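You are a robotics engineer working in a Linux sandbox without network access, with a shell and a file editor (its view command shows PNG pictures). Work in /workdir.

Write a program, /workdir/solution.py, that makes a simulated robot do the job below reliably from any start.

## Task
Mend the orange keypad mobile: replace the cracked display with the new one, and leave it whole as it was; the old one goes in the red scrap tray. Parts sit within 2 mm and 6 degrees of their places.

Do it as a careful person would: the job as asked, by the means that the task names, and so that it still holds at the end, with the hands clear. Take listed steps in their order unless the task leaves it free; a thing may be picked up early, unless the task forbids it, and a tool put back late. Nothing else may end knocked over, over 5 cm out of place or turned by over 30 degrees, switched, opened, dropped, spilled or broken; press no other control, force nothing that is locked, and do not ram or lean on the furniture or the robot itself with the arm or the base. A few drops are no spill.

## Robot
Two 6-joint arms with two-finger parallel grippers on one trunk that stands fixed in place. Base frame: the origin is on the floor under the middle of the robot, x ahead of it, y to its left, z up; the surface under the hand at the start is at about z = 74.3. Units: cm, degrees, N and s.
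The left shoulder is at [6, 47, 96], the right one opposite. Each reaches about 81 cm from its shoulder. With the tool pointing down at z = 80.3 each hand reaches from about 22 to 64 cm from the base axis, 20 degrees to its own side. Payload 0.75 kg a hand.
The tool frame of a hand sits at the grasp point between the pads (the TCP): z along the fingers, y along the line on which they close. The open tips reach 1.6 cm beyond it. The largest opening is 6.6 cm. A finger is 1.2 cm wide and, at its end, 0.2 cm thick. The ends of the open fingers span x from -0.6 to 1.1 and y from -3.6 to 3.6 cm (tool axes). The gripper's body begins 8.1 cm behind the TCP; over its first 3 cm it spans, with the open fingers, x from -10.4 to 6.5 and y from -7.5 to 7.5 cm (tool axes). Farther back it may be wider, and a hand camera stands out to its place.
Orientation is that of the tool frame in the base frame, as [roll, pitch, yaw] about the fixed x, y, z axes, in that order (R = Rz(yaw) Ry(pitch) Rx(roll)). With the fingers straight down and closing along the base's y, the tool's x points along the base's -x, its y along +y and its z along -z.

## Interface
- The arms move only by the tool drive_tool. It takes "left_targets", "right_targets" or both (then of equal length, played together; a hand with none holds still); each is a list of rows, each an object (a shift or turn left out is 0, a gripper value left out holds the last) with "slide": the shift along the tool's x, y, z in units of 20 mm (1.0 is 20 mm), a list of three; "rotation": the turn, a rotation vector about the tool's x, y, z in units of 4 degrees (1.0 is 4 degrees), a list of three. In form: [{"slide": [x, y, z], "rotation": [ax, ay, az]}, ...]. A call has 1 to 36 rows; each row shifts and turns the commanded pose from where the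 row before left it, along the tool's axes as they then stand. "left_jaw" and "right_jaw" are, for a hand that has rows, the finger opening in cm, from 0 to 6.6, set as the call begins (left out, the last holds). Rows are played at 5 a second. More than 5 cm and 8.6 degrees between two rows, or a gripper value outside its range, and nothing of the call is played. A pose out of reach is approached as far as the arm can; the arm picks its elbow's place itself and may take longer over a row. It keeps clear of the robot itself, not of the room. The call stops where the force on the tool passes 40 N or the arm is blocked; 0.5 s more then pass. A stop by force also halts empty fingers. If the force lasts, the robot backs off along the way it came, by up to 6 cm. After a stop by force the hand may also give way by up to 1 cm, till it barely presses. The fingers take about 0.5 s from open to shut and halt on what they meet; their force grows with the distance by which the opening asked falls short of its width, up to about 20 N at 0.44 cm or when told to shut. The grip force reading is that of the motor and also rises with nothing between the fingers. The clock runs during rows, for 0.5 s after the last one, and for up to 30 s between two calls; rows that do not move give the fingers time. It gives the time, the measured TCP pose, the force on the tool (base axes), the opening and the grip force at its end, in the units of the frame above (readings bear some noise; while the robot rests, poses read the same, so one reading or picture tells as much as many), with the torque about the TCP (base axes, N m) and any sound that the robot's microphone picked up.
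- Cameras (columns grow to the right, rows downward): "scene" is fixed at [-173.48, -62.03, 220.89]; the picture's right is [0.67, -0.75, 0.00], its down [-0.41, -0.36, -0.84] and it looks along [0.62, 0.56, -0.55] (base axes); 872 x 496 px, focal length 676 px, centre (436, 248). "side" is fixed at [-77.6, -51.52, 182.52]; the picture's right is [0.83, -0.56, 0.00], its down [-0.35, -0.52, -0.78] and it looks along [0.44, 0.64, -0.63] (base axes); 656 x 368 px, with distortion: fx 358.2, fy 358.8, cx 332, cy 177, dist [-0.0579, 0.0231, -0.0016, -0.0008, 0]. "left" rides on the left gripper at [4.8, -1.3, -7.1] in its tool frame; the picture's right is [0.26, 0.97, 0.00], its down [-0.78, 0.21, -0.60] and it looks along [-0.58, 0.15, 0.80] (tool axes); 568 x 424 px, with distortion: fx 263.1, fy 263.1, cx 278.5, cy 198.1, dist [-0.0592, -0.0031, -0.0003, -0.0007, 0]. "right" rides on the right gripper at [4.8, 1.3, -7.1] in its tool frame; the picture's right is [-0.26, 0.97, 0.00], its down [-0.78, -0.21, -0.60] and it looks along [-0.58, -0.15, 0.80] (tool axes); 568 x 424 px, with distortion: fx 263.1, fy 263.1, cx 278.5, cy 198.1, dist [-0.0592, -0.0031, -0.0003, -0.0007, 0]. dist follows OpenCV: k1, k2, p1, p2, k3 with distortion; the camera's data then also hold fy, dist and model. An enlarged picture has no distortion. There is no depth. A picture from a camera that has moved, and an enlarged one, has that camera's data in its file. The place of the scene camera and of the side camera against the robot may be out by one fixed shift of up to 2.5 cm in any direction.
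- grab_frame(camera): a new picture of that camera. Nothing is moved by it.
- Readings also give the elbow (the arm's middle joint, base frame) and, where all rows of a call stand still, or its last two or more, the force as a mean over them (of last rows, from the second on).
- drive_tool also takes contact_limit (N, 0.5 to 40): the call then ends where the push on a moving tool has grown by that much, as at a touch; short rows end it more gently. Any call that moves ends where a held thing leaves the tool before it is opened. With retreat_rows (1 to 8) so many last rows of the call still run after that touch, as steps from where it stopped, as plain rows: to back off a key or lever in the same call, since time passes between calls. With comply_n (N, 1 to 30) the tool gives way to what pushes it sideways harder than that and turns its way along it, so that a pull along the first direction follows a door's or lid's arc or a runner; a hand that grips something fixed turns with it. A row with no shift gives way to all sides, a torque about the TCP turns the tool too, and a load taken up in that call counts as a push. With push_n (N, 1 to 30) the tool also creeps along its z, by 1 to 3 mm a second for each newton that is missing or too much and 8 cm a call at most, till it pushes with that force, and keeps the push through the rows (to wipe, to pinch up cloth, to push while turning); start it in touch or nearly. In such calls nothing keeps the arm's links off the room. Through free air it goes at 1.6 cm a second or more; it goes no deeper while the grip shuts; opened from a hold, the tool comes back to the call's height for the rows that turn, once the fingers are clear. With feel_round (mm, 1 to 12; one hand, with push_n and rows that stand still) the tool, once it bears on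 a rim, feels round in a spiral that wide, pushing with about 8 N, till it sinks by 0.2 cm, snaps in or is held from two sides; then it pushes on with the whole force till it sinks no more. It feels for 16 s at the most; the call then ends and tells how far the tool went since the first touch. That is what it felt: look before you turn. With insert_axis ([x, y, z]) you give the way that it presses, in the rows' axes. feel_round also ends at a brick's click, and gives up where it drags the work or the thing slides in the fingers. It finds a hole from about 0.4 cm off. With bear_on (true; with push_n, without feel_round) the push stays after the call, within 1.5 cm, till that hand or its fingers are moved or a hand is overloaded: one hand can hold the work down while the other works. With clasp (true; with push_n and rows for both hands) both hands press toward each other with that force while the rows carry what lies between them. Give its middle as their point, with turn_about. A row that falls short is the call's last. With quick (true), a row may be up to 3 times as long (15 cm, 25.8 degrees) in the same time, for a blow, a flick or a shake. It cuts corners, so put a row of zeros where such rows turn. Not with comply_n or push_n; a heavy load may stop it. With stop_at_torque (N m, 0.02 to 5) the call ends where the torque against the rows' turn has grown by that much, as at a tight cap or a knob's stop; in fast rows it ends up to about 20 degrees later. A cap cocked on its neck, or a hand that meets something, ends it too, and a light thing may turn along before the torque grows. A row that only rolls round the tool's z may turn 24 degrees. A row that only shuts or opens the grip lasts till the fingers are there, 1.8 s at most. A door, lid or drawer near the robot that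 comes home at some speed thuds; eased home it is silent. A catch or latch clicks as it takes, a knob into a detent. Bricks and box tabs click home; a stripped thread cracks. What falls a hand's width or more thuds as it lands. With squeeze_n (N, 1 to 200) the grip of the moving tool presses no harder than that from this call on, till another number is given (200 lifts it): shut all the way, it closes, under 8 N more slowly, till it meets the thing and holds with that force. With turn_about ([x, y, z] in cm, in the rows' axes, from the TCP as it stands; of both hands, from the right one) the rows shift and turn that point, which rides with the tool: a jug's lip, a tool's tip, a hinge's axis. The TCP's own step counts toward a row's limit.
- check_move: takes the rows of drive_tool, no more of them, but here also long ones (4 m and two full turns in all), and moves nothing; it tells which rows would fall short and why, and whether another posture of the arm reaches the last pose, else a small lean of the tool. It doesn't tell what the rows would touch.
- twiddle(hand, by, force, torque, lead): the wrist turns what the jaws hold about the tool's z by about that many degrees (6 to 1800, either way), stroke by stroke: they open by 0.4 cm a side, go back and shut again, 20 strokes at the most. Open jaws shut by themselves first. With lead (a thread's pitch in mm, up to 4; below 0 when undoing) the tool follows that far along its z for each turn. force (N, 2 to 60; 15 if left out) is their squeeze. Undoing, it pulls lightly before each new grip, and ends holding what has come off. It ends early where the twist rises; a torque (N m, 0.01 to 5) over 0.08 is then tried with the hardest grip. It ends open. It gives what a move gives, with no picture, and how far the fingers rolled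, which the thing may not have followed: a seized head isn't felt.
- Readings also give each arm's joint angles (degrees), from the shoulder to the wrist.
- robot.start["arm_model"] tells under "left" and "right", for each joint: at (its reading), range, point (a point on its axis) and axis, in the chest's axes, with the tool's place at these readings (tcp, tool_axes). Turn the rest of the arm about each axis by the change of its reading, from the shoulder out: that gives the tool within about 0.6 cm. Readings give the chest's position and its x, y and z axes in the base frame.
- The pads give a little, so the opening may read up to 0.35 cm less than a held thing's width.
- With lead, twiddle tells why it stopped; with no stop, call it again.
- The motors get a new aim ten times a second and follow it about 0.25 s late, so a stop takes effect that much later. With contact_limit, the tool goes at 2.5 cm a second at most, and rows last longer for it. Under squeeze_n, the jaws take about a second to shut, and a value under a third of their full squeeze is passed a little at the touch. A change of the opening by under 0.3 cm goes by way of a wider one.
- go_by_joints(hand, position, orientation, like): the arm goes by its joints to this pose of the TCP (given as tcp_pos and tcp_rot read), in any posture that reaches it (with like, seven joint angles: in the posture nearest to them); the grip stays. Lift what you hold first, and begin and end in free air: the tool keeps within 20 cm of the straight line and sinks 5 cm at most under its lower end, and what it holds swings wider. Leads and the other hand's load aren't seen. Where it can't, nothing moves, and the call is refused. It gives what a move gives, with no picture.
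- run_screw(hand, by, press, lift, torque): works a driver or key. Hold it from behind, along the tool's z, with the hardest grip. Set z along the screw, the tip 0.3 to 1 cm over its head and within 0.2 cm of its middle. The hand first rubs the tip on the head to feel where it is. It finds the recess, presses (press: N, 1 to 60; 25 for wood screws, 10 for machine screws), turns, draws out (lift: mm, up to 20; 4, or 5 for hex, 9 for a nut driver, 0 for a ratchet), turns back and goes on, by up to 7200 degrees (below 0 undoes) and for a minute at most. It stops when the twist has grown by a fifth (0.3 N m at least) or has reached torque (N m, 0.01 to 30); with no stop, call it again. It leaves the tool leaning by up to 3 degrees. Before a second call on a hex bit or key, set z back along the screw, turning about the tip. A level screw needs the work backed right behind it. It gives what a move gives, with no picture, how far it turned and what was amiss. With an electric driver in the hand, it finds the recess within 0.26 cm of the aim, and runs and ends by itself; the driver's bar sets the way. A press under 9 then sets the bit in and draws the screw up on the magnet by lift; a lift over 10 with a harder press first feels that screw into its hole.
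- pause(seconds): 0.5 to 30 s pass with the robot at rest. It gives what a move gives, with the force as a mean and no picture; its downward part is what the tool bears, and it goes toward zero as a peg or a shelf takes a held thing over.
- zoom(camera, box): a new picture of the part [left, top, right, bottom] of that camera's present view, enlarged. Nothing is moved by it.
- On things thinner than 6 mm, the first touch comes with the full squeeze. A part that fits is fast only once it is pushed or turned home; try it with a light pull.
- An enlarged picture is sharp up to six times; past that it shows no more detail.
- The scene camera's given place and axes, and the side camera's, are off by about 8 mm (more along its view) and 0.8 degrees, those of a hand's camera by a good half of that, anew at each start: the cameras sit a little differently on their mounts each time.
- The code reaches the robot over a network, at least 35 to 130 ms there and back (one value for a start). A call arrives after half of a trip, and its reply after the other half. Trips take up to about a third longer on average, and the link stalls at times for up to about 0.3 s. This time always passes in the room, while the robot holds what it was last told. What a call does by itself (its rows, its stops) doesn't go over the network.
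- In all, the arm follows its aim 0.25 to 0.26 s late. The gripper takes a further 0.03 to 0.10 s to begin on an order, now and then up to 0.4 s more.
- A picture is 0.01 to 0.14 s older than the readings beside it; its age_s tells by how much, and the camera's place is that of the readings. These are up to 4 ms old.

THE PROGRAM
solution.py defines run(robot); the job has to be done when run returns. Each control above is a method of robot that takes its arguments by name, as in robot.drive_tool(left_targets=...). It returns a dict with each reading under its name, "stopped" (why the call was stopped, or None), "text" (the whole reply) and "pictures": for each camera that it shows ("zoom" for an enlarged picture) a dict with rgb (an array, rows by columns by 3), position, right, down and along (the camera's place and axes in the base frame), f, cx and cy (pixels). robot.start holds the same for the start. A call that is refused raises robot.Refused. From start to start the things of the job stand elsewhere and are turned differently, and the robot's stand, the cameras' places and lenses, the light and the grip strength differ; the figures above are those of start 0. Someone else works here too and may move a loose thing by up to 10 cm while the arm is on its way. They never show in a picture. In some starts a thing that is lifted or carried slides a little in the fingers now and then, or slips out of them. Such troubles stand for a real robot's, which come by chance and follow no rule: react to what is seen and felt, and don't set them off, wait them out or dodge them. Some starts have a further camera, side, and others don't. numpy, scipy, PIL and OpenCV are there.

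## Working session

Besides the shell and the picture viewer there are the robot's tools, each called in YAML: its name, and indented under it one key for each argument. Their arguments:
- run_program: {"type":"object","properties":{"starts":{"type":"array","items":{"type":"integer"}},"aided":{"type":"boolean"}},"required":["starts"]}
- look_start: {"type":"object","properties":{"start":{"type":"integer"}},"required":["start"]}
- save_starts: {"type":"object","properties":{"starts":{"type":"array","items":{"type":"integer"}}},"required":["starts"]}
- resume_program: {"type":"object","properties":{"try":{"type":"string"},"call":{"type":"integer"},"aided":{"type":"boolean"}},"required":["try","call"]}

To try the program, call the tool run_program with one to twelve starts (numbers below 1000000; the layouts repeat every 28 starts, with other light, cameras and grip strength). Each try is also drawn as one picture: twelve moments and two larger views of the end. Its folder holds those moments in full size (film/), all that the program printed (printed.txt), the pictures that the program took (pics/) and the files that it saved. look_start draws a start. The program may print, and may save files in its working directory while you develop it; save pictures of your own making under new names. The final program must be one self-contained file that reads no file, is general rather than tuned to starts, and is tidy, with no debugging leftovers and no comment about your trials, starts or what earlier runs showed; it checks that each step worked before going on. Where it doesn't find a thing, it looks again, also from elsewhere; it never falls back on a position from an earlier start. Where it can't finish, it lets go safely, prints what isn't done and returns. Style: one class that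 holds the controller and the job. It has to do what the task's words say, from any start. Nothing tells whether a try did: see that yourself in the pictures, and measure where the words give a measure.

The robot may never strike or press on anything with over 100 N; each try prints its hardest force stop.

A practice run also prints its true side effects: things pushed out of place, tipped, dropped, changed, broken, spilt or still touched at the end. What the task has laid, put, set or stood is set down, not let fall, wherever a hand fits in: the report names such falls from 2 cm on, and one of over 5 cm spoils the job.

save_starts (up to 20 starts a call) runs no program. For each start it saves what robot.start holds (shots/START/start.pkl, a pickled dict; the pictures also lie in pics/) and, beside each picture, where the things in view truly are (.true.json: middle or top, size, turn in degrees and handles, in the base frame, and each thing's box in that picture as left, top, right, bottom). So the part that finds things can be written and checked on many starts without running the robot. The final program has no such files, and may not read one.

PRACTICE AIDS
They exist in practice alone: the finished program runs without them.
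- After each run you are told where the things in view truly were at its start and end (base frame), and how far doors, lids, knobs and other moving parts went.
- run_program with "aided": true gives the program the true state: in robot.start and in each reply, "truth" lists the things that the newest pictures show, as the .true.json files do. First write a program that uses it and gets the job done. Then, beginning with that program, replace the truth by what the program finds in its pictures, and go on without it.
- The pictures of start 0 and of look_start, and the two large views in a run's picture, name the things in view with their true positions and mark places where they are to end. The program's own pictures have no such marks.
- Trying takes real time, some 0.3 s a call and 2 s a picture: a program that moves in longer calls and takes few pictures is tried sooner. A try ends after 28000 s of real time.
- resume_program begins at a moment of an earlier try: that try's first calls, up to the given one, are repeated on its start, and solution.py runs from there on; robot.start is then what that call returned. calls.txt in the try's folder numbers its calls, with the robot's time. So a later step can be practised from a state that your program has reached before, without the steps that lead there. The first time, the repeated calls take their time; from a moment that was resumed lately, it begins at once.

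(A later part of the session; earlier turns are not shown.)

```bash
cd /workdir && sed -n 1,560p src/2_class.py
```

```text
# ---------------------------------------------------------------- the controller and the job

TABLE = 74.3
LEANS = (15, 20, 10, 25, 30, 0, -15, -25)
STEEP_LEANS = LEANS + tuple(sign * lean for lean in range(38, 160, 10) for sign in (1, -1))
CLEARANCE = 0.75
FINGER_ROOM = 1.2
OPEN = 6.6
STEPS, FAILURES = 120, 14


class Mender:
    """Moves the arms, keeps track of where the things are, and does the repair.

    A step that fails raises RuntimeError; mend() then backs off and tries again from what it sees.
    """

    def __init__(self, robot):
        self.robot = robot
        self.arms = [self.make_arm(side, 4 + 9 * i) for i, side in enumerate(('left', 'right'))]
        self.active = None
        # What the pictures teach: the jig's x, y, z and yaw in the base frame, then for each arm the errors of its
        # six joint readings and a shift.
        self.estimate = np.r_[0, 0, TABLE - MAT, -90, np.zeros(18)]
        self.covariance = np.diag(np.r_[3, 3, 0.6, 6, np.tile([0.4, 0.6, 0.8, 2, 2, 3, 0.2, 0.2, 0.2], 2)] ** 2)
        # A part's place is one of: seat, mat (set down there), loose, hand, tray, lost.
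        # It is unchecked while it is not sure that it lies right in its seat; failed lists the grips that missed it.
        self.parts = {name: Record(**vars(k), name=name, T=k.seat, place='lost' if name in ('new', 'tray') else 'seat',
                                   unchecked=False, failed=[]) for name, k in KINDS.items()}
        self.clicks = KINDS['cover'].clicks
        self.mat_seen = np.zeros(MAP.shape[:2], np.uint8)
        self.ribs, self.clutter = np.full((2, *MAP.shape[:2]), np.nan, np.float32)
        self.off_mat = np.zeros(MAP.shape[:2], np.uint8)
        self.read(robot.start)
        for arm in self.arms:
            arm.aim, arm.hold = arm.reading, arm.q
            arm.lens = lens_of(robot.start['pictures'][arm.side])
            arm.mount = inv(arm.reading @ TIP) @ arm.lens.given

    def make_arm(self, side, slot):
        model = self.robot.start['arm_model'][side]
        chain = np.array([model['point'][i] for i in (1, 3, 5)] + [model['tcp']])
        arm = Record(side=side, slot=slot, shoulder=chain[0] + self.robot.start['chest position'],
                     links=norm(np.diff(chain, axis=0), axis=1), held=None, gripped=0.0, way=0.0, gain=(1, 1, 1),
                     leads=np.array([-FRICTION, FRICTION]))
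        q = inverse(arm, pose(np.array(model['tool_axes']).T, np.add(model['tcp'], arm.shoulder - chain[0])))
        joints = [0, 1, 3, 4, 5, 6]
        zero = (q - np.array(model['at'])[joints]) * [0, 1, 1, 0, 1, 0]
        arm.lowest, arm.highest = np.array(model['range'])[joints].T + zero
        # The arm is kept off the stretched elbow and the stretched wrist.
        arm.lowest[[2, 4]] = 9, 15
        return arm

    # ---------------------------------------------------------------- readings

    def read(self, reply):
        self.listen(reply)
        for arm in self.arms:
            rotation = Rotation.from_euler('xyz', reply[arm.side + '_tcp_rot'], degrees=True).as_matrix()
            arm.reading = pose(rotation, reply[arm.side + '_tcp_pos'])
            arm.q, arm.opening = inverse(arm, arm.reading), reply[arm.side + '_grip_width']
            arm.angles = list(reply[arm.side + '_joint angles'])
            if arm.held:
                arm.held.T = self.tip(arm) @ arm.grasp

    def listen(self, reply):
        """Counts the catches of frame and cover that hold: they snap as they take and pop as they let go."""
        for line in reply['text'].splitlines():
            if line.startswith('heard:'):
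                self.clicks = max(0, self.clicks + line.count('snap') - line.count('pop'))

    def jig(self, estimate=None):
        x = self.estimate if estimate is None else estimate
        return shift(*x[:3]) @ turn(z=x[3])

    def tip(self, arm, estimate=None, q=None):
        x = self.estimate if estimate is None else estimate
        errors = x[arm.slot:arm.slot + 9]
        return inv(self.jig(x)) @ shift(*errors[6:]) @ forward(arm, (arm.q if q is None else q) + errors[:6]) @ TIP

    def joints(self, arm, tips):
        errors = self.estimate[arm.slot:arm.slot + 9]
        return inverse(arm, shift(*-errors[6:]) @ self.jig() @ tips @ inv(TIP)) - errors[:6]

    def view(self, arm):
        """The jig's frame as the hand's camera sees it."""
        return inv(self.tip(arm) @ arm.mount)

    # ---------------------------------------------------------------- moving

    def play(self, arm, commands, opening=None):
        """Plays a list of joint commands, and notices a stop or the loss of what the hand holds."""
        rows = []
        for q in commands:
            start, goal = arm.aim, forward(arm, q)
            step = gap(start, goal)
            count = int(max(norm(step[:3]) / 4.5, norm(step[3:]) / 8)) + 1
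            for i in range(count):
                aim = between(start, goal, (i + 1) / count)
                step, arm.aim = untwist(inv(arm.aim) @ aim), aim
                arm.way += norm(step[:3]) + norm(step[3:]) / 3
                rows.append({'slide': (step[:3] / 2).tolist(), 'rotation': (step[3:] / 4).tolist()})
        jaw = {} if opening is None else {arm.side + '_jaw': float(min(opening, OPEN))}
        for i in range(0, len(rows), 36):
            reply = self.robot.drive_tool(**{arm.side + '_targets': rows[i:i + 36]}, **jaw)
            self.read(reply)
            if reply['stopped'] or 'now the measured' in reply['text']:
                arm.aim = arm.reading
                self.take_aim(arm)
            if arm.held and (arm.opening < arm.gripped - min(0.5, arm.gripped / 2) or 'left the tool' in reply['text']):
                part, arm.held = arm.held, None
                self.lose(part, 'slipped out of the fingers')
            if reply['stopped']:
                raise RuntimeError(f'the {arm.side} arm was stopped')

    def take_aim(self, arm):
        """Commands the pose where the arm is, so that it is known from where the next rows go on."""
        arm.hold = self.command(arm, arm.q)
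        aim = forward(arm, arm.hold)
        with suppress(self.robot.Refused):
            self.read(self.robot.go_by_joints(
                hand=arm.side, position=aim[:3, 3].tolist(), like=arm.angles,
                orientation=Rotation.from_matrix(aim[:3, :3]).as_euler('xyz', degrees=True).tolist()))
            arm.aim = aim

    @staticmethod
    def command(arm, q, step=0.0):
        """What the joints must be told to end a step at q: each is led by as much as its friction holds it back."""
        back, forth = arm.leads
        return q + sag(q) + (forth + back) / 2 + (forth - back) / 2 * np.clip(step / 0.08, -1, 1)

    def glide(self, arm, goals, step=1.5, opening=None):
        """Moves the fingertips on straight lines, by so many cm a row."""
        tips = [self.tip(arm)]
        for goal in goals:
            start = tips[-1]
            way = gap(start, goal)
            count = int(max(norm(way[:3]) / step, norm(way[3:]) / 7)) + 1
            tips += [between(start, goal, (i + 1) / count) for i in range(count)]
        path = np.vstack([arm.q, self.joints(arm, np.array(tips[1:]))])
        beyond = np.maximum(np.maximum(arm.lowest + 1 - path, path - arm.highest + 1), 0)
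        if (beyond > beyond[0]).any() or np.abs(np.diff(path, axis=0)).max() > 45:
            raise RuntimeError(f'a move is out of the {arm.side} arm\'s reach')
        commands = [self.command(arm, q, q - before) for before, q in zip(path, path[1:])]
        if len(commands) > 1:
            commands.insert(0, commands[0] - path[1] + path[0])
        self.play(arm, commands, opening)
        arm.hold = self.command(arm, arm.q)

    def nudge(self, arm, step):
        """Turns some joints by a small step, while the others keep the command that holds them."""
        self.play(arm, [np.where(step == 0, arm.hold, self.command(arm, arm.q + step, step))])
        arm.hold = np.where(step == 0, arm.hold, self.command(arm, arm.q))

    @staticmethod
    def learn(arm, step, miss, rate):
        """Corrects the leads by how far a slow step in free air fell short."""
        for row, sense in enumerate((-1, 1)):
            lead = arm.leads[row] + rate * np.clip(miss, -0.4, 0.4) * (step * sense > 0.08)
            arm.leads[row] = np.clip(lead, sense * FRICTION - 0.5, sense * FRICTION + 0.5)

    def line_up(self, arm, goal, tolerance):
        """Turns the wrist, which steps finest, till lowering the shoulder alone will lead the fingertips to the goal."""
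        point, joints, before = arm.grasp if arm.held else np.eye(4), [1, 3, 4, 5], np.inf

        def miss(q):
            return gap(self.tip(arm, q=q) @ point, goal @ point)[[0, 1, 2, 5]]

        for _ in range(6):
            J = np.stack([(miss(arm.q) - miss(arm.q + 0.1 * np.eye(6)[j])) / 0.1 for j in joints], 1)
            step = np.zeros(6)
            step[joints] = np.linalg.solve(J, miss(arm.q))
            left = miss(arm.q + step * np.eye(6)[1])
            aside = norm(left[:2])
            if aside < tolerance and abs(left[3]) < 6 * tolerance or aside > max(0.3, 0.8 * before):
                return
            step[1], before = 0, aside
            step = np.where(np.abs(step) < 0.08, 0, np.clip(step, -2, 2))
            target = arm.q + step
            self.nudge(arm, step)
            self.learn(arm, step, target - arm.q, 0.35)

    def swing(self, arm, height, strain, patience):
        """Moves the fingertips to a height with the shoulder alone, which leads them aside least.

        Each time that they stay behind, the shoulder is strained by so many degrees more. Returns what is left to go.
        """
        shoulder, stalls, sense = np.eye(6)[1], 0, np.sign(height - self.tip(arm)[2, 3])
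        while stalls < patience and sense * (height - self.tip(arm)[2, 3]) > 0.1:
            before = self.tip(arm)[2, 3]
            step = min(abs(height - before), 0.45) / (before - self.tip(arm, q=arm.q + shoulder)[2, 3])
            step, start = -sense * (step + strain * stalls) * shoulder, arm.q
            self.nudge(arm, step)
            if not stalls and abs(arm.q[1] - start[1]) > abs(step[1]):
                self.learn(arm, step, start + step - arm.q, 0.6)
            stalls += sense * (self.tip(arm)[2, 3] - before) < 0.06
        return sense * (height - self.tip(arm)[2, 3])

    def lower(self, arm, height):
        """Lowers the fingertips to a height or till they meet something. Returns how far over it they have stayed."""
        if self.tip(arm)[2, 3] > height:
            self.swing(arm, height, 0.15, 3)
        return self.tip(arm)[2, 3] - height

    def lift(self, arm, by):
        """Draws a part straight up, pulling as hard as its catches need. Returns whether it came."""
        return self.swing(arm, self.tip(arm)[2, 3] + by, 0.35, 8) < 0.2

    def settle(self, arm, goal, tolerance=0.08, opening=None):
        """Comes down on a pose from just above it. Returns how far over it the fingertips have stayed."""
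        hover, start = shift(z=0.5) @ goal, arm.q
        self.glide(arm, [hover], 0.5, opening)
        target = self.joints(arm, hover)
        if target[1] > start[1] + 0.3:
            self.learn(arm, target - start, target - arm.q, 0.15)
        self.line_up(arm, goal, tolerance)
        return self.lower(arm, goal[2, 3])

    def relax(self, arm, opening=None, rows=3):
        """Holds still with no joint straining, so that the fingers can open or shut without pushing."""
        self.play(arm, [arm.hold] * rows, opening)

    def bear_down(self, arm, degrees):
        """Presses straight down from a touch, by about 10 N for each degree."""
        command = self.command(arm, arm.q, np.eye(6)[1]) + [0, degrees, 0.3 * degrees, 0, 0, 0]
        self.play(arm, [np.minimum(command, arm.highest - 0.2)] * 2)
        arm.hold = self.command(arm, arm.q)

    def rise(self, arm, by, step=0.5):
        self.glide(arm, [shift(z=by) @ self.tip(arm)], step)

    def travel(self, arm, goal, opening=OPEN):
        """Takes the empty hand to a pose, high over everything and with the other hand out of the way."""
        if self.active not in (None, arm):
            self.retire(self.active)
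        self.active = arm
        start = self.tip(arm)
        swing = self.joints(arm, goal) - arm.q
        way, stops = gap(start, goal), []
        if norm(way[:2]) > 2.5 or norm(way[3:]) > 12:
            height = 4.5 if abs(swing[5]) < 60 else 7.0
            ends = [shift(z=max(height - T[2, 3], 0)) @ T for T in (start, goal)]
            count = int(abs(swing[5]) / 60) + 1
            stops = [ends[0]]
            for share in np.arange(1, count) / count:
                halfway = self.tip(arm, q=arm.q + swing * share)
                stops.append(pose(halfway[:3, :3], between(*ends, share)[:3, 3]))
            stops.append(ends[1])
        self.glide(arm, stops + [goal], 2.5, opening)

    def retire(self, arm):
        """Takes a hand up and to its own side."""
        start = self.tip(arm)
        side = np.sign(arm.shoulder[1])
        rest = inv(self.jig()) @ shift(30, 35 * side, 96) @ hand_pose(180 + 45 * side, 0)
        up = shift(z=max(8 - start[2, 3], 0)) @ start
        swing = self.joints(arm, rest) - arm.q
        halfway = self.tip(arm, q=arm.q + swing / 2)
        self.glide(arm, [up, pose(halfway[:3, :3], (up + rest)[:3, 3] / 2), rest], 3.5)
        self.active = None

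    # ---------------------------------------------------------------- looking

    def photograph(self, arm, box=None):
        if box is None:
            reply, camera = self.robot.grab_frame(camera=arm.side), arm.side
        else:
            reply, camera = self.robot.zoom(camera=arm.side, box=[int(v) for v in box]), 'zoom'
        self.listen(reply)
        pic = picture(reply['pictures'][camera], arm.gain, self.scene(self.view(arm)))
        pic.hidden, arm.gain = finger_mask(pic, arm.mount, arm.opening), pic.gain
        return pic

    def close_up(self, arm, part, margin=0.3, also=()):
        pad = (margin, margin, 0)
        points = np.vstack([apply(part.T, box_corners(part.shape.low - pad, part.shape.high + pad)), *also])
        uv, size = project(arm.lens, apply(self.view(arm), points)), arm.lens.size
        lo, hi = np.clip(uv.min(0) - 14, 0, size), np.clip(uv.max(0) + 14, 0, size)
        half = np.clip(max((hi - lo) / size), 0.25, 1) * size / 2
        middle = np.clip((lo + hi) / 2, half, size - half)
        return self.photograph(arm, np.r_[middle - half, middle + half])

    def known(self, but=None):
        return [part for part in self.parts.values() if part.place != 'lost' and part is not but]

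    def scene(self, view, but=None):
        return [(JIG, view)] + [(part.shape, view @ part.T) for part in self.known(but)]

    def fit_jig(self, pic, guess, span, with_parts):
        """The jig as a picture shows it, by its own edges and, if so asked, by those of the parts in their seats."""
< truncated lines 293-306 >
...nv(guess)), moving, start, sigma, (6, 4, 3, 2), traced)
            fit.sure = fit.count >= 120 and fit.share > 0.72
            if best is None or fit.count > best.count and (fit.sure or norm(gap(guess, start)[:2]) < 2 * span):
                best = fit
            if best.share > enough:
                break
        return best

    def fix(self, arm, pic, span=None, guess=None):
        """Measures where the camera is against the jig and the parts in the phone, and corrects the estimate."""
        way, arm.way, drifting = min(arm.way, 40), 0.0, np.arange(arm.slot + 3, arm.slot + 9)
        self.covariance[drifting, drifting] += np.repeat([0.03, 0.012], 3) ** 2 * (way + 0.3) * (1 + way / 15)
        guess = self.view(arm) if guess is None else guess
        fit = self.fit_jig(pic, guess, span or 0.25 + way / 80, with_parts=True)
        # An enlarged picture, for which no span is given, shows too little of the jig to go by that alone.
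        if fit.share < 0.8 and span:
            alone = self.fit_jig(pic, guess, span, with_parts=False)
            fit = alone if alone.share > fit.share + 0.1 and alone.count >= 50 else fit
        if fit.count < 35 or fit.share < (0.5 if span else 0.6) + 8 / fit.count:
            return False

        def error(x):
            return untwist(inv(self.tip(arm, x) @ arm.mount @ fit.T))

        x, noise = self.estimate, fit.covariance + np.diag(np.repeat([0.008, 0.04], 3) ** 2)
        for _ in range(2):
            residual = error(x)
            H = np.stack([(error(x + 1e-3 * d) - residual) * 1e3 for d in np.eye(len(x))], 1)
            surprise, weight = -residual - H @ (self.estimate - x), inv(H @ self.covariance @ H.T + noise)
            gain = self.covariance @ H.T @ weight
            x = self.estimate + gain @ surprise
        # A fit to few edges may have caught the wrong ones, so it must agree with what is known.
        if surprise @ weight @ surprise > 30 and not fit.sure:
            return False
        self.estimate, self.covariance = x, self.covariance - gain @ H @ self.covariance
        if arm.held:
            arm.held.T = self.tip(arm) @ arm.grasp
        return True

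    def measure(self, arm, pic, part, starts, sigma, span=0.0, turns=(0,)):
        """The best fit of a part to the picture from the starting poses given; later ones only if needed."""
        view, best = self.view(arm), None
        others = self.scene(view, but=part)
        k = len(others)
        for start in starts:
            T = view @ start
            if span:
                T = search(pic, others + [(part.shape, T)], [k], T, span, turns)
            fit = refine(pic, others + [(part.shape, T)], [k], T, sigma, (8, 5, 3, 2))
            fit.pose, fit.colours = inv(view) @ fit.T, agreement(pic, others + [(part.shape, fit.T)], k)
            fit.score = fit.share * min(1, fit.count / 20) + 0.5 * fit.colours
            fit.sure = fit.share > 0.68 and fit.count >= max(40, 0.1 * len(part.shape.points))
            fit.good = fit.share > 0.45 and fit.count >= 10 and fit.colours > 0.12 or fit.share > 0.8 and fit.count >= 60
            if best is None or fit.score > best.score + 0.02:
                best = fit
            if best.good and best.share > 0.8:
                break
        return best

    def ground(self, part):
        """A map of the heights of what a part can lie on."""
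        under = [other for other in self.known(part) if other.place != 'hand' and other.name not in ABOVE[part.name]]
        return height_map([(JIG, np.eye(4))] + [(other.shape, other.T) for other in under])

    def rested(self, arm, part, T, heights):
        """The pose T, moved along the camera's line of sight till the part rests on the things under it."""
        ray = apply(T, part.middle) - (self.tip(arm) @ arm.mount)[:3, 3]
        hull = part.hull * (0.88, 0.88, 1)
        rises = np.arange(MAT, heights.max() + 0.1, 0.1) - apply(T, hull)[:, 2].min()
        poses = np.array([shift(*ray / ray[2] * rise) @ T for rise in rises])
        return poses[np.argmax(self.depth(heights, poses, hull) < 0.06)]

    @staticmethod
    def tipped(part, vector):
        return shift(*part.middle) @ turn(*vector) @ shift(*-part.middle)

    def leaning(self, arm, part, level, heights):
        """Poses near a level one in which a part leans on something, with support on both sides of its middle."""
        found = []
        for downhill in np.array([(0, 1, 0), (0, -1, 0), (1, 0, 0), (-1, 0, 0)]):
            for angle in (12, 22, 33, 44, 56, 70):
                tilt = self.tipped(part, np.cross((0, 0, angle), downhill))
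                beyond, options = (apply(tilt, part.hull) - part.middle) @ downhill > 0, []
                for offset in (0, 0.7, -0.7):
                    T = self.rested(arm, part, level @ shift(*downhill * offset) @ tilt, heights)
                    play = -min(self.depth(heights, T, part.hull[side] * 0.9) for side in (beyond, ~beyond))
                    options.append((play + 0.3 * abs(offset), T))
                found.append(min(options, key=lambda option: option[0]))
        return [T for play, T in sorted(found, key=lambda option: option[0])[:6] if play < 0.6]

    def measure_loose(self, arm, pic, part, guess, span):
        """Fits a part that lies flat on what is under it, or else at any slope."""
        turns, heights = (0, -4, 4, -8, 8), self.ground(part)
        level = shift(*apply(guess, part.middle)) @ turn(z=heading(guess)) @ shift(*-part.middle)
        level = levelled(guess, MAT) if part.name == 'tray' else self.rested(arm, part, level, heights)
        flat = self.measure(arm, pic, part, [level], (0.5, 0.5, 0.08, 0.8, 0.8, 5), span, turns)
        if flat.good and flat.share > 0.8 or part.name == 'tray':
            return flat
        middles = [shift(z=0.4 * (level[2, 3] < MAT + 0.1)) @ level]
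        if guess[2, 3] > 0 and abs(guess[2, 3] - level[2, 3]) > 0.4:
            middles.append(shift(z=0.3) @ guess)
        x, y = np.minimum(np.degrees(np.arctan(0.5 / part.shape.high[1::-1])), 25)
        slopes = [(x, 0), (-x, 0), (0, y), (0, -y)]
        slopes += [(a / 2, b / 2) for a, b in slopes if abs(a + b) > 20]
        starts = [guess] + [middle @ turn(a, b) for middle in middles for a, b in slopes]
        starts += self.leaning(arm, part, level, heights)
        best = self.likelier(part, flat, self.measure(arm, pic, part, starts, (0.5, 0.5, 0.6, 8, 8, 6), span, turns))
        if part.long or best.share > 0.8 and slope(best.pose) < 60:
            return best
        # A small part may have tumbled. Where its faces look alike, the turn nearest to the guess counts.
        fits = []
        for vector in ((90, 0), (-90, 0), (0, 90), (0, -90), (180, 0), (0, 180)):
            starts = [self.rested(arm, part, level @ turn(z=angle) @ self.tipped(part, vector), heights)
                      for angle in (0, 15, -15, 30, -30)[:5 if part.symmetry == 90 else 3]]
            fits.append(self.measure(arm, pic, part, starts, (0.5, 0.5, 0.4, 8, 8, 8), span))
        tumbled = max(fits, key=lambda fit: fit.score - norm(gap(guess, fit.pose)[3:]) / 1500)
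        return self.likelier(part, best, tumbled)

    @staticmethod
    def likelier(part, plain, odd):
        """Of two fits the plain one, unless the odd one is clearly better and clearly different."""
        alike = plain.good and apart(part.shape, plain.pose, odd.pose) < 0.3
        return odd if odd.score > plain.score + 0.08 and not alike else plain

    def measure_held(self, arm, pic=None):
        """Finds how the part sits in the fingers, in which it may have swung or slid."""
        part, tip = arm.held, self.tip(arm)
        pic = pic or self.close_up(arm, part)
        starts = [tip @ turn(y=angle) @ arm.grasp for angle in (0, 2.5, -2.5, 5, -5, 10, -10)]
        sigma = (0.15, 0.05, 0.1, 1, 3, 1) if part.grip.turn == 0 else (0.05, 0.15, 0.1, 3, 1, 1)
        fit = self.measure(arm, pic, part, starts, sigma)
        if fit.share < 0.7:
            wider = self.measure(arm, pic, part, starts, sigma, span=0.5)
            fit = wider if wider.score > fit.score + 0.05 else fit
        if fit.good:
            arm.grasp, part.T = inv(tip) @ fit.pose, fit.pose

    def look_closely(self, arm, part):
        """An enlarged picture of a part's seat, with the arm's estimate corrected by it."""
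        pic = self.close_up(arm, part, 0.5, self.landmarks(part))
        if not self.fix(arm, pic) and not self.fix(arm, self.photograph(arm), 1.2):
            raise RuntimeError('the phone does not look as it should')
        return pic

    def inspect(self, arm, part):
        """Looks at a part in the phone, notes whether it sits in its seat or lies askew, and returns its pose."""
        pic = self.look_closely(arm, part)
        seat = shift(z=PROUD * (self.clicks < part.clicks)) @ part.seat
        fit = self.measure(arm, pic, part, [seat, part.T], (0.2, 0.2, 0.12, 2, 2, 3))
        if fit.share < 0.7:
            fit = self.likelier(part, fit, self.measure_loose(arm, pic, part, part.T, 0.6))
        if not fit.good:
            self.lose(part, 'is not to be seen in the phone')
        miss = self.misfit(part, fit.pose @ inv(seat) @ part.seat)
        seated = miss.side < 0.22 and miss.height < (0.22 if part.clicks else 0.32) or 0 < part.clicks <= self.clicks
        part.T, part.place = (seat, 'seat') if seated else (fit.pose, 'loose')
        return fit.pose

    def side_look(self, part, seen):
        """A part's pose from a slanting view, which shows its height best once it has been seen from above."""
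        opening = 1 if part.long else OPEN
        arm = self.look_at(part.seat[:3, 3], 14, directions=(90, 270), leans=(-5, -15, 5), opening=opening)
        if arm is None:
            return part.seat
        pic = self.look_closely(arm, part)
        starts = [levelled(seen, part.seat[2, 3] + z) for z in (0, part.rim)]
        fit = self.measure(arm, pic, part, starts, (0.2, 0.02, 0.3, 3, 3, 0.3))
        return fit.pose if fit.good else seen

    def check_seat(self, part, tolerance):
        """Makes sure that a part lies in its seat, and no higher than this over it."""
        arm = self.look_at(part.seat[:3, 3], 13)
        seen = self.inspect(arm, part) if arm else part.seat
        if part.place == 'seat':
            part.place = 'loose'
            seen = self.side_look(part, seen)
            part.T, part.place = (part.seat, 'seat') if self.misfit(part, seen).top < tolerance else (seen, 'loose')
        part.unchecked = False

    def lose(self, part, why):
        """Ends the step. Where the thing was counts as taken until the mat is seen to be bare there."""
        self.clutter[height_map([(part.shape, part.T)]) > MAT] = 1
        part.place = 'lost'
        raise RuntimeError(f'the {part.title} {why}')

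    def overview(self, arm):
        """A whole picture, used to correct the arm's estimate and the map of the mat."""
        pic = self.photograph(arm)
        self.fix(arm, pic, 0.8)
        self.map_mat(arm, pic)
        return pic

    def map_mat(self, arm, pic):
        """Notes how far the mat goes and which of its cells are bare."""
        view = self.view(arm)
        X = apply(view, MAP + (0, 0, MAT))
        uv = project(pic, X)
        seen = in_view(pic, uv) & (X[..., 2] > 0.6 * norm(X, axis=-1)) & (unit(X) @ view[:3, 2] < -0.55)
        rgb = sample(cv2.GaussianBlur(pic.rgb, (0, 0), 0.7), uv)
        blue, brightness = bluish(rgb), rgb.sum(-1)
        groove = brightness < 0.84 * cv2.morphologyEx(brightness, cv2.MORPH_CLOSE, np.ones((5, 5)))
        covered = np.zeros(seen.shape, np.uint8)
        _, _, member, solid = cast(self.scene(view), X[seen])
        covered[seen] = (member > 0) | (solid > 0)
        self.mat_seen |= cv2.erode(np.uint8(seen & blue), np.ones((3, 3)))
        seen &= (grown(covered, 0.6) == 0) & (cv2.erode(np.uint8(seen), np.ones((5, 5))) > 0)
        layers = [(self.clutter, ~blue)]
        if self.tip(arm)[2, 3] > 7:
            layers.append((self.ribs, grown(np.uint8(seen & groove & blue), 0.25)))
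        for layer, now in layers:
            layer[seen] = np.where(np.isnan(layer), now, (layer + now) / 2)[seen]
        self.clutter[(covered > 0) & (self.heights(surroundings=False) > MAT)] = 0
        _, labels, stats, _ = cv2.connectedComponentsWithStats(self.mat_seen)
        large = np.flatnonzero(stats[1:, cv2.CC_STAT_AREA] * CELL ** 2 > 60) + 1
        if len(large):
            self.off_mat[:] = 1
            cv2.fillConvexPoly(self.off_mat, cv2.convexHull(cv2.findNonZero(np.uint8(np.isin(labels, large)))), 0)

    def look_at(self, target, distance, arms=None, directions=range(0, 360, 45), leans=(15, 30, 0, -15), opening=OPEN):
        """Puts a hand's camera at this distance from a point, looking down on it between the fingers."""
        options, heights = [], self.heights()
        for arm in arms or self.arms:
            for direction in directions:
                for lean in leans:
                    hand = hand_pose(direction, lean)
                    line = -hand[:3, :3] @ arm.mount[:3, 3]
                    tip = shift(*(target - unit(line) * (distance - norm(line)))) @ hand
                    cost = (self.strain(arm, tip[None])[0] + np.degrees(np.arccos(-unit(line)[2])) / 8
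                            + abs(self.joints(arm, tip)[5] - arm.q[5]) / 150 + (direction % 180 > 0)
                            + (arm is not self.active) + abs(lean - leans[0]) / 6)
                    if np.isfinite(cost) and (self.depth(heights, tip, HAND_BODY) < -1 and tip[2, 3] > 3):
                        options.append((cost, arm, tip))
        if not options:
            return None
        _, arm, tip = min(options, key=lambda option: option[0])
        self.travel(arm, tip, opening)
        return arm

    def spot(self, arm, pic, part):
        """Looks for a lost thing in a whole picture and then in enlarged ones. Returns the best fit, if any is good."""
        view, ground = self.view(arm), self.heights(surroundings=False)
        reach = norm(part.shape.high[:2])
        highest, lowest = grown(ground, reach), -grown(-ground, reach)
        if part.name != 'tray':
            highest = np.maximum(highest, MAT + 0.6)
        nearness = np.clip(1 - cv2.distanceTransform(self.off_mat, cv2.DIST_L2, 3) * CELL / 10, 0, 1)
        nearness *= 0.7 + 0.3 * np.exp(-(norm(MAP[..., :2] - part.T[:2, 3], axis=-1) / 6) ** 2)
        levels = [(z, nearness * (lowest < z + 0.7) * (highest > z - 0.35))
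                  for z in np.arange(MAT, highest.max() + 0.3, 0.6)]
        before, best = part.T, None
        squarish = 0.7 < part.shape.high[1] / part.shape.high[0] < 1.4
        for guess in sightings(pic, view, self.scene(view), part, levels[:1] if part.name == 'tray' else levels):
            part.T = guess
            close = self.close_up(arm, part, 1.5)
            for angle in range(0, part.symmetry, 90 if squarish else 180):
```

```bash
cd /workdir && sed -n 290,308p src/2_class.py; echo ......; sed -n 560,880p src/2_class.py
```

```text
    def fit_jig(self, pic, guess, span, with_parts):
        """The jig as a picture shows it, by its own edges and, if so asked, by those of the parts in their seats."""
        moving = [0] + [i + 1 for i, part in enumerate(self.known()) if part.place != 'hand']
        traced = [0] + [i + 1 for i, part in enumerate(self.known()) if part.place == 'seat' and with_parts]
        scene, best = self.scene(guess), None
        if span < 1:
            # The rows of keys look alike, so a poor fit is tried again one row further on and one back.
            trials = ([(guess, 0)] if span < 0.5 else []) + [(guess @ shift(x), span) for x in (0, 0.96, -0.96)]
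            turns, sigma, enough = (0,), (0.4, 0.4, 0.4, 1.5, 1.5, 1.5), 0.8
        else:
            trials = [(guess @ shift(z=z), span) for z in (0, -0.7, 0.7, -1.4, 1.4)]
            turns, sigma, enough = (-6, -3, 0, 3, 6), (1, 1, 1, 4, 4, 3), 0.85
        for start, reach in trials:
            if reach:
                start = search(pic, moved(scene, moving, start @ inv(guess)), traced, start, reach, turns)
            fit = refine(pic, moved(scene, moving, start @ inv(guess)), moving, start, sigma, (6, 4, 3, 2), traced)
            fit.sure = fit.count >= 120 and fit.share > 0.72
            if best is None or fit.count > best.count and (fit.sure or norm(gap(guess, start)[:2]) < 2 * span):
......
            for angle in range(0, part.symmetry, 90 if squarish else 180):
                fit = self.measure_loose(arm, close, part, guess @ turn(z=angle), 1.2)
                if fit.good and (best is None or fit.score > best.score):
                    best = fit
            if best and best.sure:
                break
        twins = [best.pose @ turn(z=angle) for angle in range(0, 360, part.symmetry)] if best else [before]
        part.T = min(twins, key=lambda T: norm(gap(before, T)[3:]))
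        return best

    def find(self, part):
        """Looks for a lost thing where it last was, and then all over the mat."""
        last = np.r_[part.T[:2, 3], MAT]
        places = sorted(self.survey_places(), key=lambda place: norm(place - last))
        for target, distance in [(last, 20), (last, 28)] + [(place, d) for d in (26, 20) for place in places]:
            arm = self.look_at(target, distance)
            fit = arm and self.spot(arm, self.overview(arm), part)
            if fit and not fit.sure:
                arm = self.look_at(part.T[:3, 3], 22 if part.name == 'tray' else 17)
                fit = arm and self.spot(arm, self.overview(arm), part)
            if fit:
                part.place = 'loose'
                return
        raise RuntimeError(f'the {part.title} is nowhere to be seen')

    @staticmethod
    def survey_places():
        return [np.array([x, y, MAT]) for x, y in ((18, 4), (18, -11), (4, -13), (-8, -13), (-8, 6))]

    def find_phone(self):
        """Finds the mat in the first pictures and the phone on it, and sets both hands' cameras by the phone."""
        table = np.stack(np.meshgrid(np.arange(15, 75.0), np.arange(-50, 50.0), [TABLE]), -1)[:, :, 0]
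        votes = np.zeros(table.shape[:2])
        for shot in self.robot.start['pictures'].values():
            pic = picture(shot)
            X = apply(inv(pic.given), table)
            uv = project(pic, X)
            votes += in_view(pic, uv) * (X[..., 2] > 0.5 * norm(X, axis=-1)) * bluish(sample(pic.rgb, uv))
        self.estimate[:2] = table[votes > 0, :2].mean(0) if votes.any() else table.mean((0, 1))[:2]
        for arm in self.arms:
            self.take_aim(arm)
            self.retire(arm)
        for arm in self.arms:
            for target in [(0, 0, MAT), (0, -8, MAT), (-10, 0, MAT), (10, 0, MAT), (0, 8, MAT), (0, -16, MAT)]:
                if self.look_at(np.array(target), 28, [arm]) and self.calibrate(arm) and self.first_fix(arm):
                    break
            else:
                raise RuntimeError(f'the {arm.side} camera does not find the phone')
            if self.look_at(np.zeros(3), 18, [arm]):
                self.fix(arm, self.photograph(arm), 1.2)

    def calibrate(self, arm):
        """Measures where the camera sits against the fingertips, from their outline at two openings."""
        shots = []
        corners = project(arm.lens, apply(inv(arm.mount), finger_edges(OPEN)[0]))
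        box = np.r_[np.maximum(corners.min(0) - 30, 0), np.minimum(corners.max(0) + 30, arm.lens.size)]
        for opening in (2.5, OPEN):
            self.relax(arm, opening)
            shots.append((self.photograph(arm, box), arm.opening))
        mount, share = fit_mount(arm.mount, shots)
        if share > 0.5:
            arm.mount = mount
        return share > 0.5

    def first_fix(self, arm):
        """Finds the closed phone in a picture while the camera's place may still be far out."""
        pic, view, cover = self.photograph(arm), self.view(arm), self.parts['cover']
        bare_mat = [(shape([block('mat', (-90, 90), (-90, 90), (MAT - 1, MAT))], 90), view)]
        for found in sightings(pic, view, bare_mat, cover, [(cover.seat[2, 3], True)]):
            sight = unit((view @ found)[:3, 3])
            for farther, angle in ((d, angle) for d in (0, -1.3, 1.3, -2.6, 2.6, -4, 4) for angle in (0, 180)):
                fit = self.fit_phone(pic, shift(*sight * farther) @ view @ found @ turn(z=angle) @ inv(cover.seat))
                if fit.share > 0.8 and fit.count > 200:
                    if arm is self.arms[0]:
                        jig = self.jig() @ inv(view) @ fit.T
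                        self.estimate[[0, 1, 3]] = *jig[:2, 3], heading(jig)
                    return self.fix(arm, pic, 0.3, fit.T)
        return False

    @staticmethod
    def fit_phone(pic, view):
        """Fits the jig with the closed phone, leaving out the cover's stripes, which are easily taken for each other."""
        scene = [(JIG, view), (shape(COVER_BODY), view @ KINDS['cover'].seat)]
        start = search(pic, scene, [0, 1], view, 1.2, (-6, -3, 0, 3, 6))
        return refine(pic, moved(scene, [0, 1], start @ inv(view)), [0, 1], start, (1, 1, 1.5, 6, 6, 3), (10, 6, 4, 3, 2))

    def survey(self):
        """Maps the mat and finds the tray and the new display."""
        for target in self.survey_places():
            arm = self.look_at(target, 27)
            if arm:
                pic = self.overview(arm)
                for part in (self.parts['tray'], self.parts['new']):
                    fit = part.place == 'lost' and self.spot(arm, pic, part)
                    if fit and fit.sure:
                        part.place = 'loose'

    # ---------------------------------------------------------------- planning

    def heights(self, but=None, extra=(), surroundings=True):
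        """A map of the heights of all known things. What is off the mat and away from them rises at 45 degrees."""
        heights = height_map([(JIG, np.eye(4))] + [(part.shape, part.T) for part in self.known(but)] + list(extra))
        if not surroundings:
            return heights
        things = height_map([(part.shape, part.T) for part in self.known()]) > MAT
        unknown = self.off_mat & ~grown(np.uint8(things), 2.5)
        return np.maximum(heights, MAT + np.minimum(cv2.distanceTransform(unknown, cv2.DIST_L2, 3) * CELL, 12))

    def roughness(self):
        """For each map cell, how likely it is that a rib or a foreign thing lies there."""
        return np.nan_to_num(np.fmax(self.ribs, self.clutter), nan=0.5)

    @staticmethod
    def depth(heights, poses, points):
        """How deep the points, at each of the poses, dip into the height map; below 0 they are clear by that much."""
        points = apply(poses, points)
        return (heights[cells(points)] - points[..., 2]).max(-1)

    def strain(self, arm, tips):
        """For each fingertip pose, a cost that grows toward the end of the arm's reach and is infinite beyond."""
        cost = 0
        for rise in (0, 3.5):
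            q = self.joints(arm, shift(z=rise) @ tips)
            room = np.minimum(q - arm.lowest, arm.highest - q).min(-1)
            cost = np.maximum(cost, np.where(room < 3.8, np.inf, np.maximum(8 - room, 0) * 0.3))
        return cost

    def grips(self, part, in_phone, leans=LEANS):
        """The ways of holding a part: arm, fingertip pose in the part's frame, width and a cost.

        Where the hand would lean too far to lay the part flat, it sets it on an edge, from which it tips flat.
        """
        for x, y, angle, width, fits_phone in part.grips:
            for direction, lean in ((angle + side, lean) for side in (0, 180) for lean in leans):
                if in_phone and not (fits_phone and lean >= 10) or part.long and abs(lean) > 70:
                    continue
                z = part.low + 0.5 * abs(np.sin(np.radians(lean))) if part.long or abs(lean) < 45 else part.middle[2]
                middle = np.array([x, y, z])
                cost = abs(lean - 15) / 12 + np.hypot(x - part.grips[0][0], y) * 0.6 + 2 * (not fits_phone)
                hand = hand_pose(direction, lean)
                tilt = hand_pose(direction, np.clip(lean, -46, 35)) @ inv(hand)
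                tilt[2, 3] = -apply(tilt, part.hull)[:, 2].min()
                for arm in self.arms:
                    yield Record(arm=arm, T=shift(*middle) @ hand, middle=middle, width=width, turn=angle, tilt=tilt,
                                 room=FINGER_ROOM, cost=cost)

    def cost(self, grip, poses, heights, in_phone):
        """What it costs to hold a part like this at each of its poses, for reach and for room round the hand."""
        tips = poses @ grip.T
        body = self.depth(heights, tips, HAND_BODY)
        cost = self.strain(grip.arm, tips) + np.where(body > -0.7, np.inf, np.maximum(body + 2.5, 0))
        if not in_phone:
            fingers = finger_points(min(grip.width + grip.room, OPEN))
            dip = self.depth(heights, tips, fingers)
            cost += np.where(dip > 0.6, np.inf, 12 * np.maximum(dip, 0))
            ends = apply(tips, fingers[:12])
            over_clutter = self.roughness()[cells(ends)] * (ends[..., 2] < MAT + 0.9)
            cost += 3 * over_clutter.mean(-1)
        return cost

    def takes(self, part, in_phone):
        """The grips with which a part can be taken from where it is, cheapest first; tight ones if there is no other."""
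        seated, steep = part.place == 'seat', slope(part.T) > 20
        if steep and in_phone:
            return []
        for margin, room, extra in ((0.35, FINGER_ROOM, 0), (0, 0.6, 5)):
            heights = grown(self.heights(part), margin)
            grips = [grip for grip in self.grips(part, in_phone or seated, STEEP_LEANS if steep else LEANS)
                     if slope(part.T @ grip.T) > 120]
            for grip in grips:
                # Fingers that open wider than the phone would get past a display and take hold of the shell.
                grip.room = 0.7 if part.name in ('old', 'new') and self.on_jig(part) else room
                # Round a part that leans, the lower finger has no room to stand off.
                rise = (part.T @ grip.T)[2, 1]
                grip.T = shift(z=0.25 * abs(rise)) @ grip.T @ shift(y=0.5 * grip.room * rise)
                grip.cost += self.cost(grip, part.T[None], heights, seated)[0] + 0.7 * (grip.arm is not self.active)
                grip.cost += extra + 6 * abs(rise) + sum(self.resemblance(grip, other) for other in part.failed)
            grips = sorted((grip for grip in grips if np.isfinite(grip.cost)), key=lambda grip: grip.cost)
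            if grips:
                break
        return grips

    @staticmethod
    def resemblance(grip, failed):
        """The cost of a grip for being like one that failed, in the fingers' places and in the arm's pose."""
        places = 4 * (grip.turn == failed.turn) * np.exp(-(norm((grip.middle - failed.middle)[:2]) / 1.2) ** 2)
        return places + (grip.arm is failed.arm) * max(1.5 - norm(gap(grip.T, failed.T)) / 30, 0)

    def free_spots(self, part, heights):
        """Poses in which a part would lie on bare mat with room round it, and what each costs."""
        taken = np.uint8((heights > MAT + 0.05) | (self.roughness() > 0.3)) | self.off_mat
        room = cv2.distanceTransform(np.uint8(heights < MAT + 0.05), cv2.DIST_L2, 3) * CELL
        poses, costs = [], []
        for angle, extra in ((0, 0), (90, 2.5), (-90, 2.5)):
            half = np.abs(rotation_by((0, 0, angle)) @ part.shape.high)[:2] + 0.35
            footprint = np.ones(2 * (half[::-1] / CELL).round().astype(int) + 1)
            free = cv2.dilate(taken, footprint, borderValue=1)[::3, ::3] == 0
            places, tight = MAP[::3, ::3][free], np.maximum(1.2 - cv2.erode(room, footprint)[::3, ::3][free], 0)
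            spots = np.tile(shift(z=MAT) @ turn(z=angle), (len(places), 1, 1))
            spots[:, :2, 3] = places[:, :2]
            poses.append(spots)
            # Beyond the jig the arms have little reach to spare, and cover and frame need it most.
            beyond = (places[:, 1] > 2) * (1.0 + 1.5 * bool(part.clicks))
            costs.append(extra + beyond + 0.7 * tight + 0.12 * norm(places[:, :2] - part.T[:2, 3], axis=1))
        return np.vstack(poses), np.concatenate(costs)

    def goals(self, part, place, heights):
        if place == 'seat':
            return part.seat[None], np.zeros(1)
        if place == 'mat':
            return self.free_spots(part, heights)
        offsets = [(x, y, angle) for x in (0, -0.8, 0.8, -1.6, 1.6) for y in (0, -0.4, 0.4) for angle in (0, 90, 180, 270)]
        poses = [self.parts['tray'].T @ shift(x, y, TRAY_FLOOR) @ turn(z=angle) for x, y, angle in offsets]
        return np.array(poses), np.array([0.6 * np.hypot(x, y) for x, y, _ in offsets])

    def best_move(self, part, grips, place, spots, costs, heights):
        best = None
        for grip in grips:
            if not len(spots) or best and best.cost <= grip.cost + costs.min():
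                break
            poses = spots @ grip.tilt
            roll = np.abs(self.joints(grip.arm, poses @ grip.T)[:, 5] - self.joints(grip.arm, part.T @ grip.T)[5])
            total = grip.cost + costs + self.cost(grip, poses, heights, place == 'seat')
            total += np.where(roll > 135, np.inf, roll / 60)
            if total.min() < (best.cost if best else np.inf):
                best = Record(grip=grip, goal=poses[total.argmin()], place=place, cost=total.min())
        return best

    def plan(self, part, place, reserved=()):
        """The next move that brings a part to its place: straight there, or to a spot from which it can go on."""
        heights = grown(self.heights(part, reserved), 0.35)
        move = self.best_move(part, self.takes(part, place == 'seat'), place,
                              *self.goals(part, place, heights), heights)
        if place == 'mat' or move and move.cost < 9:
            return move
        spots, costs = self.free_spots(part, heights)
        onward = np.full(len(spots), np.inf)
        for grip in self.grips(part, in_phone=True):
            poses, extra = self.goals(part, place, heights)
            there = self.cost(grip, poses, heights, place == 'seat') + extra
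            if len(spots) and np.isfinite(there.min()):
                roll = self.joints(grip.arm, spots @ grip.T)[:, 5] - self.joints(grip.arm, poses[there.argmin()] @ grip.T)[5]
                total = grip.cost + there.min() + self.cost(grip, spots, heights, False)
                onward = np.minimum(onward, np.where(np.abs(roll) > 120, np.inf, total))
        usable = np.isfinite(onward)
        relay = self.best_move(part, self.takes(part, False), 'mat', spots[usable],
                               (costs + onward)[usable], heights)
        return relay if relay and (not move or relay.cost + 3 < move.cost) else move

    def reservations(self, part):
        """Room on the mat that has to stay free: for the displays on their way, and for larger parts still to come."""
        reserved = []

        def keep(other, T, margin):
            lo, hi = other.shape.low - margin, other.shape.high + margin
            reserved.append((shape([block('mat', (lo[0], hi[0]), (lo[1], hi[1]), (0, 0.9))], 90), T))

        new, tray = self.parts['new'], self.parts['tray']
        if new.place in ('loose', 'mat') and part is not new:
            keep(new, new.T, 1.3)
        if part.name not in STACK:
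            return reserved
        for other, place in ((self.parts['old'], 'tray'), (new, 'seat')):
            if other.place not in (place, 'lost') and tray.place != 'lost':
                move = self.plan(other, place)
                if move and move.place == 'mat':
                    keep(other, move.goal, 1.3)
                    break
        for other in (self.parts[name] for name in STACK[STACK.index(part.name) + 1:]):
            if other.place == 'seat' and other.shape.high[0] > part.shape.high[0]:
                move = self.plan(other, 'mat', reserved)
                if move:
                    keep(other, move.goal, 1.0)
        return reserved

    # ---------------------------------------------------------------- handling parts

    def pick(self, part, grip, leeway):
        """Takes a part and lifts it. Returns False, with nothing touched, if it lies too far from where it was thought."""
        arm, planned, opening = grip.arm, part.T, grip.width + grip.room
        self.travel(arm, shift(z=2 if part.place == 'seat' else 3.2) @ part.T @ grip.T, opening)
        if part.place == 'seat':
            self.inspect(arm, part)
        else:
            whole = self.overview(arm)
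            fit = self.measure_loose(arm, self.close_up(arm, part, 1.0), part, part.T, 0.8)
            if fit.share < 0.82:
                fit = self.likelier(part, fit, self.measure_loose(arm, whole, part, part.T, 3))
            if not fit.good:
                self.lose(part, 'is not where it was')
            part.T = fit.pose
        change = gap(planned, part.T)
        if norm(change[:3]) > 0.6 * leeway or norm(change[3:]) > 7 * leeway:
            return False
        part.failed.append(grip)
        self.reach_round(arm, part, part.T @ grip.T)
        self.relax(arm, 0, 5)
        if abs(arm.opening - grip.width + 0.08) > 0.25:
            self.relax(arm, opening)
            raise RuntimeError(f'the fingers missed the {part.title}')
        grasp = inv(self.tip(arm)) @ part.T
        arm.held, arm.gripped, arm.grasp = part, arm.opening, shift(y=-apply(grasp, grip.middle)[1]) @ grasp
        arm.hold, was, part.place, part.grip = self.command(arm, arm.q), part.place, 'hand', grip
        # Its own catch may hold though no snap was heard, and its pop must not be put down to the one under it.
        self.clicks += self.clicks == part.clicks - 1
        height, clicks = self.tip(arm)[2, 3], self.clicks
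        if not self.lift(arm, 0.8) or self.clicks < clicks - 1:
            self.lower(arm, height + PROUD)
            self.let_go(arm, was)
            raise RuntimeError(f'the {part.title} does not come free by itself')
        if part.clicks:
            self.clicks = min(self.clicks, part.clicks - 1)
        part.failed.clear()
        self.measure_held(arm)
        return True

    def reach_round(self, arm, part, goal):
        """Lowers the open fingers round a part; round a thin one, till their tips touch what is under them."""
        # On the main board the tips come down on the board itself, so they feel how high it lies.
        feels = part.name == 'board' and part.place == 'loose'
        # The lower finger has to come down outside a leaning part's low side, which overhangs, and slide in under it.
```

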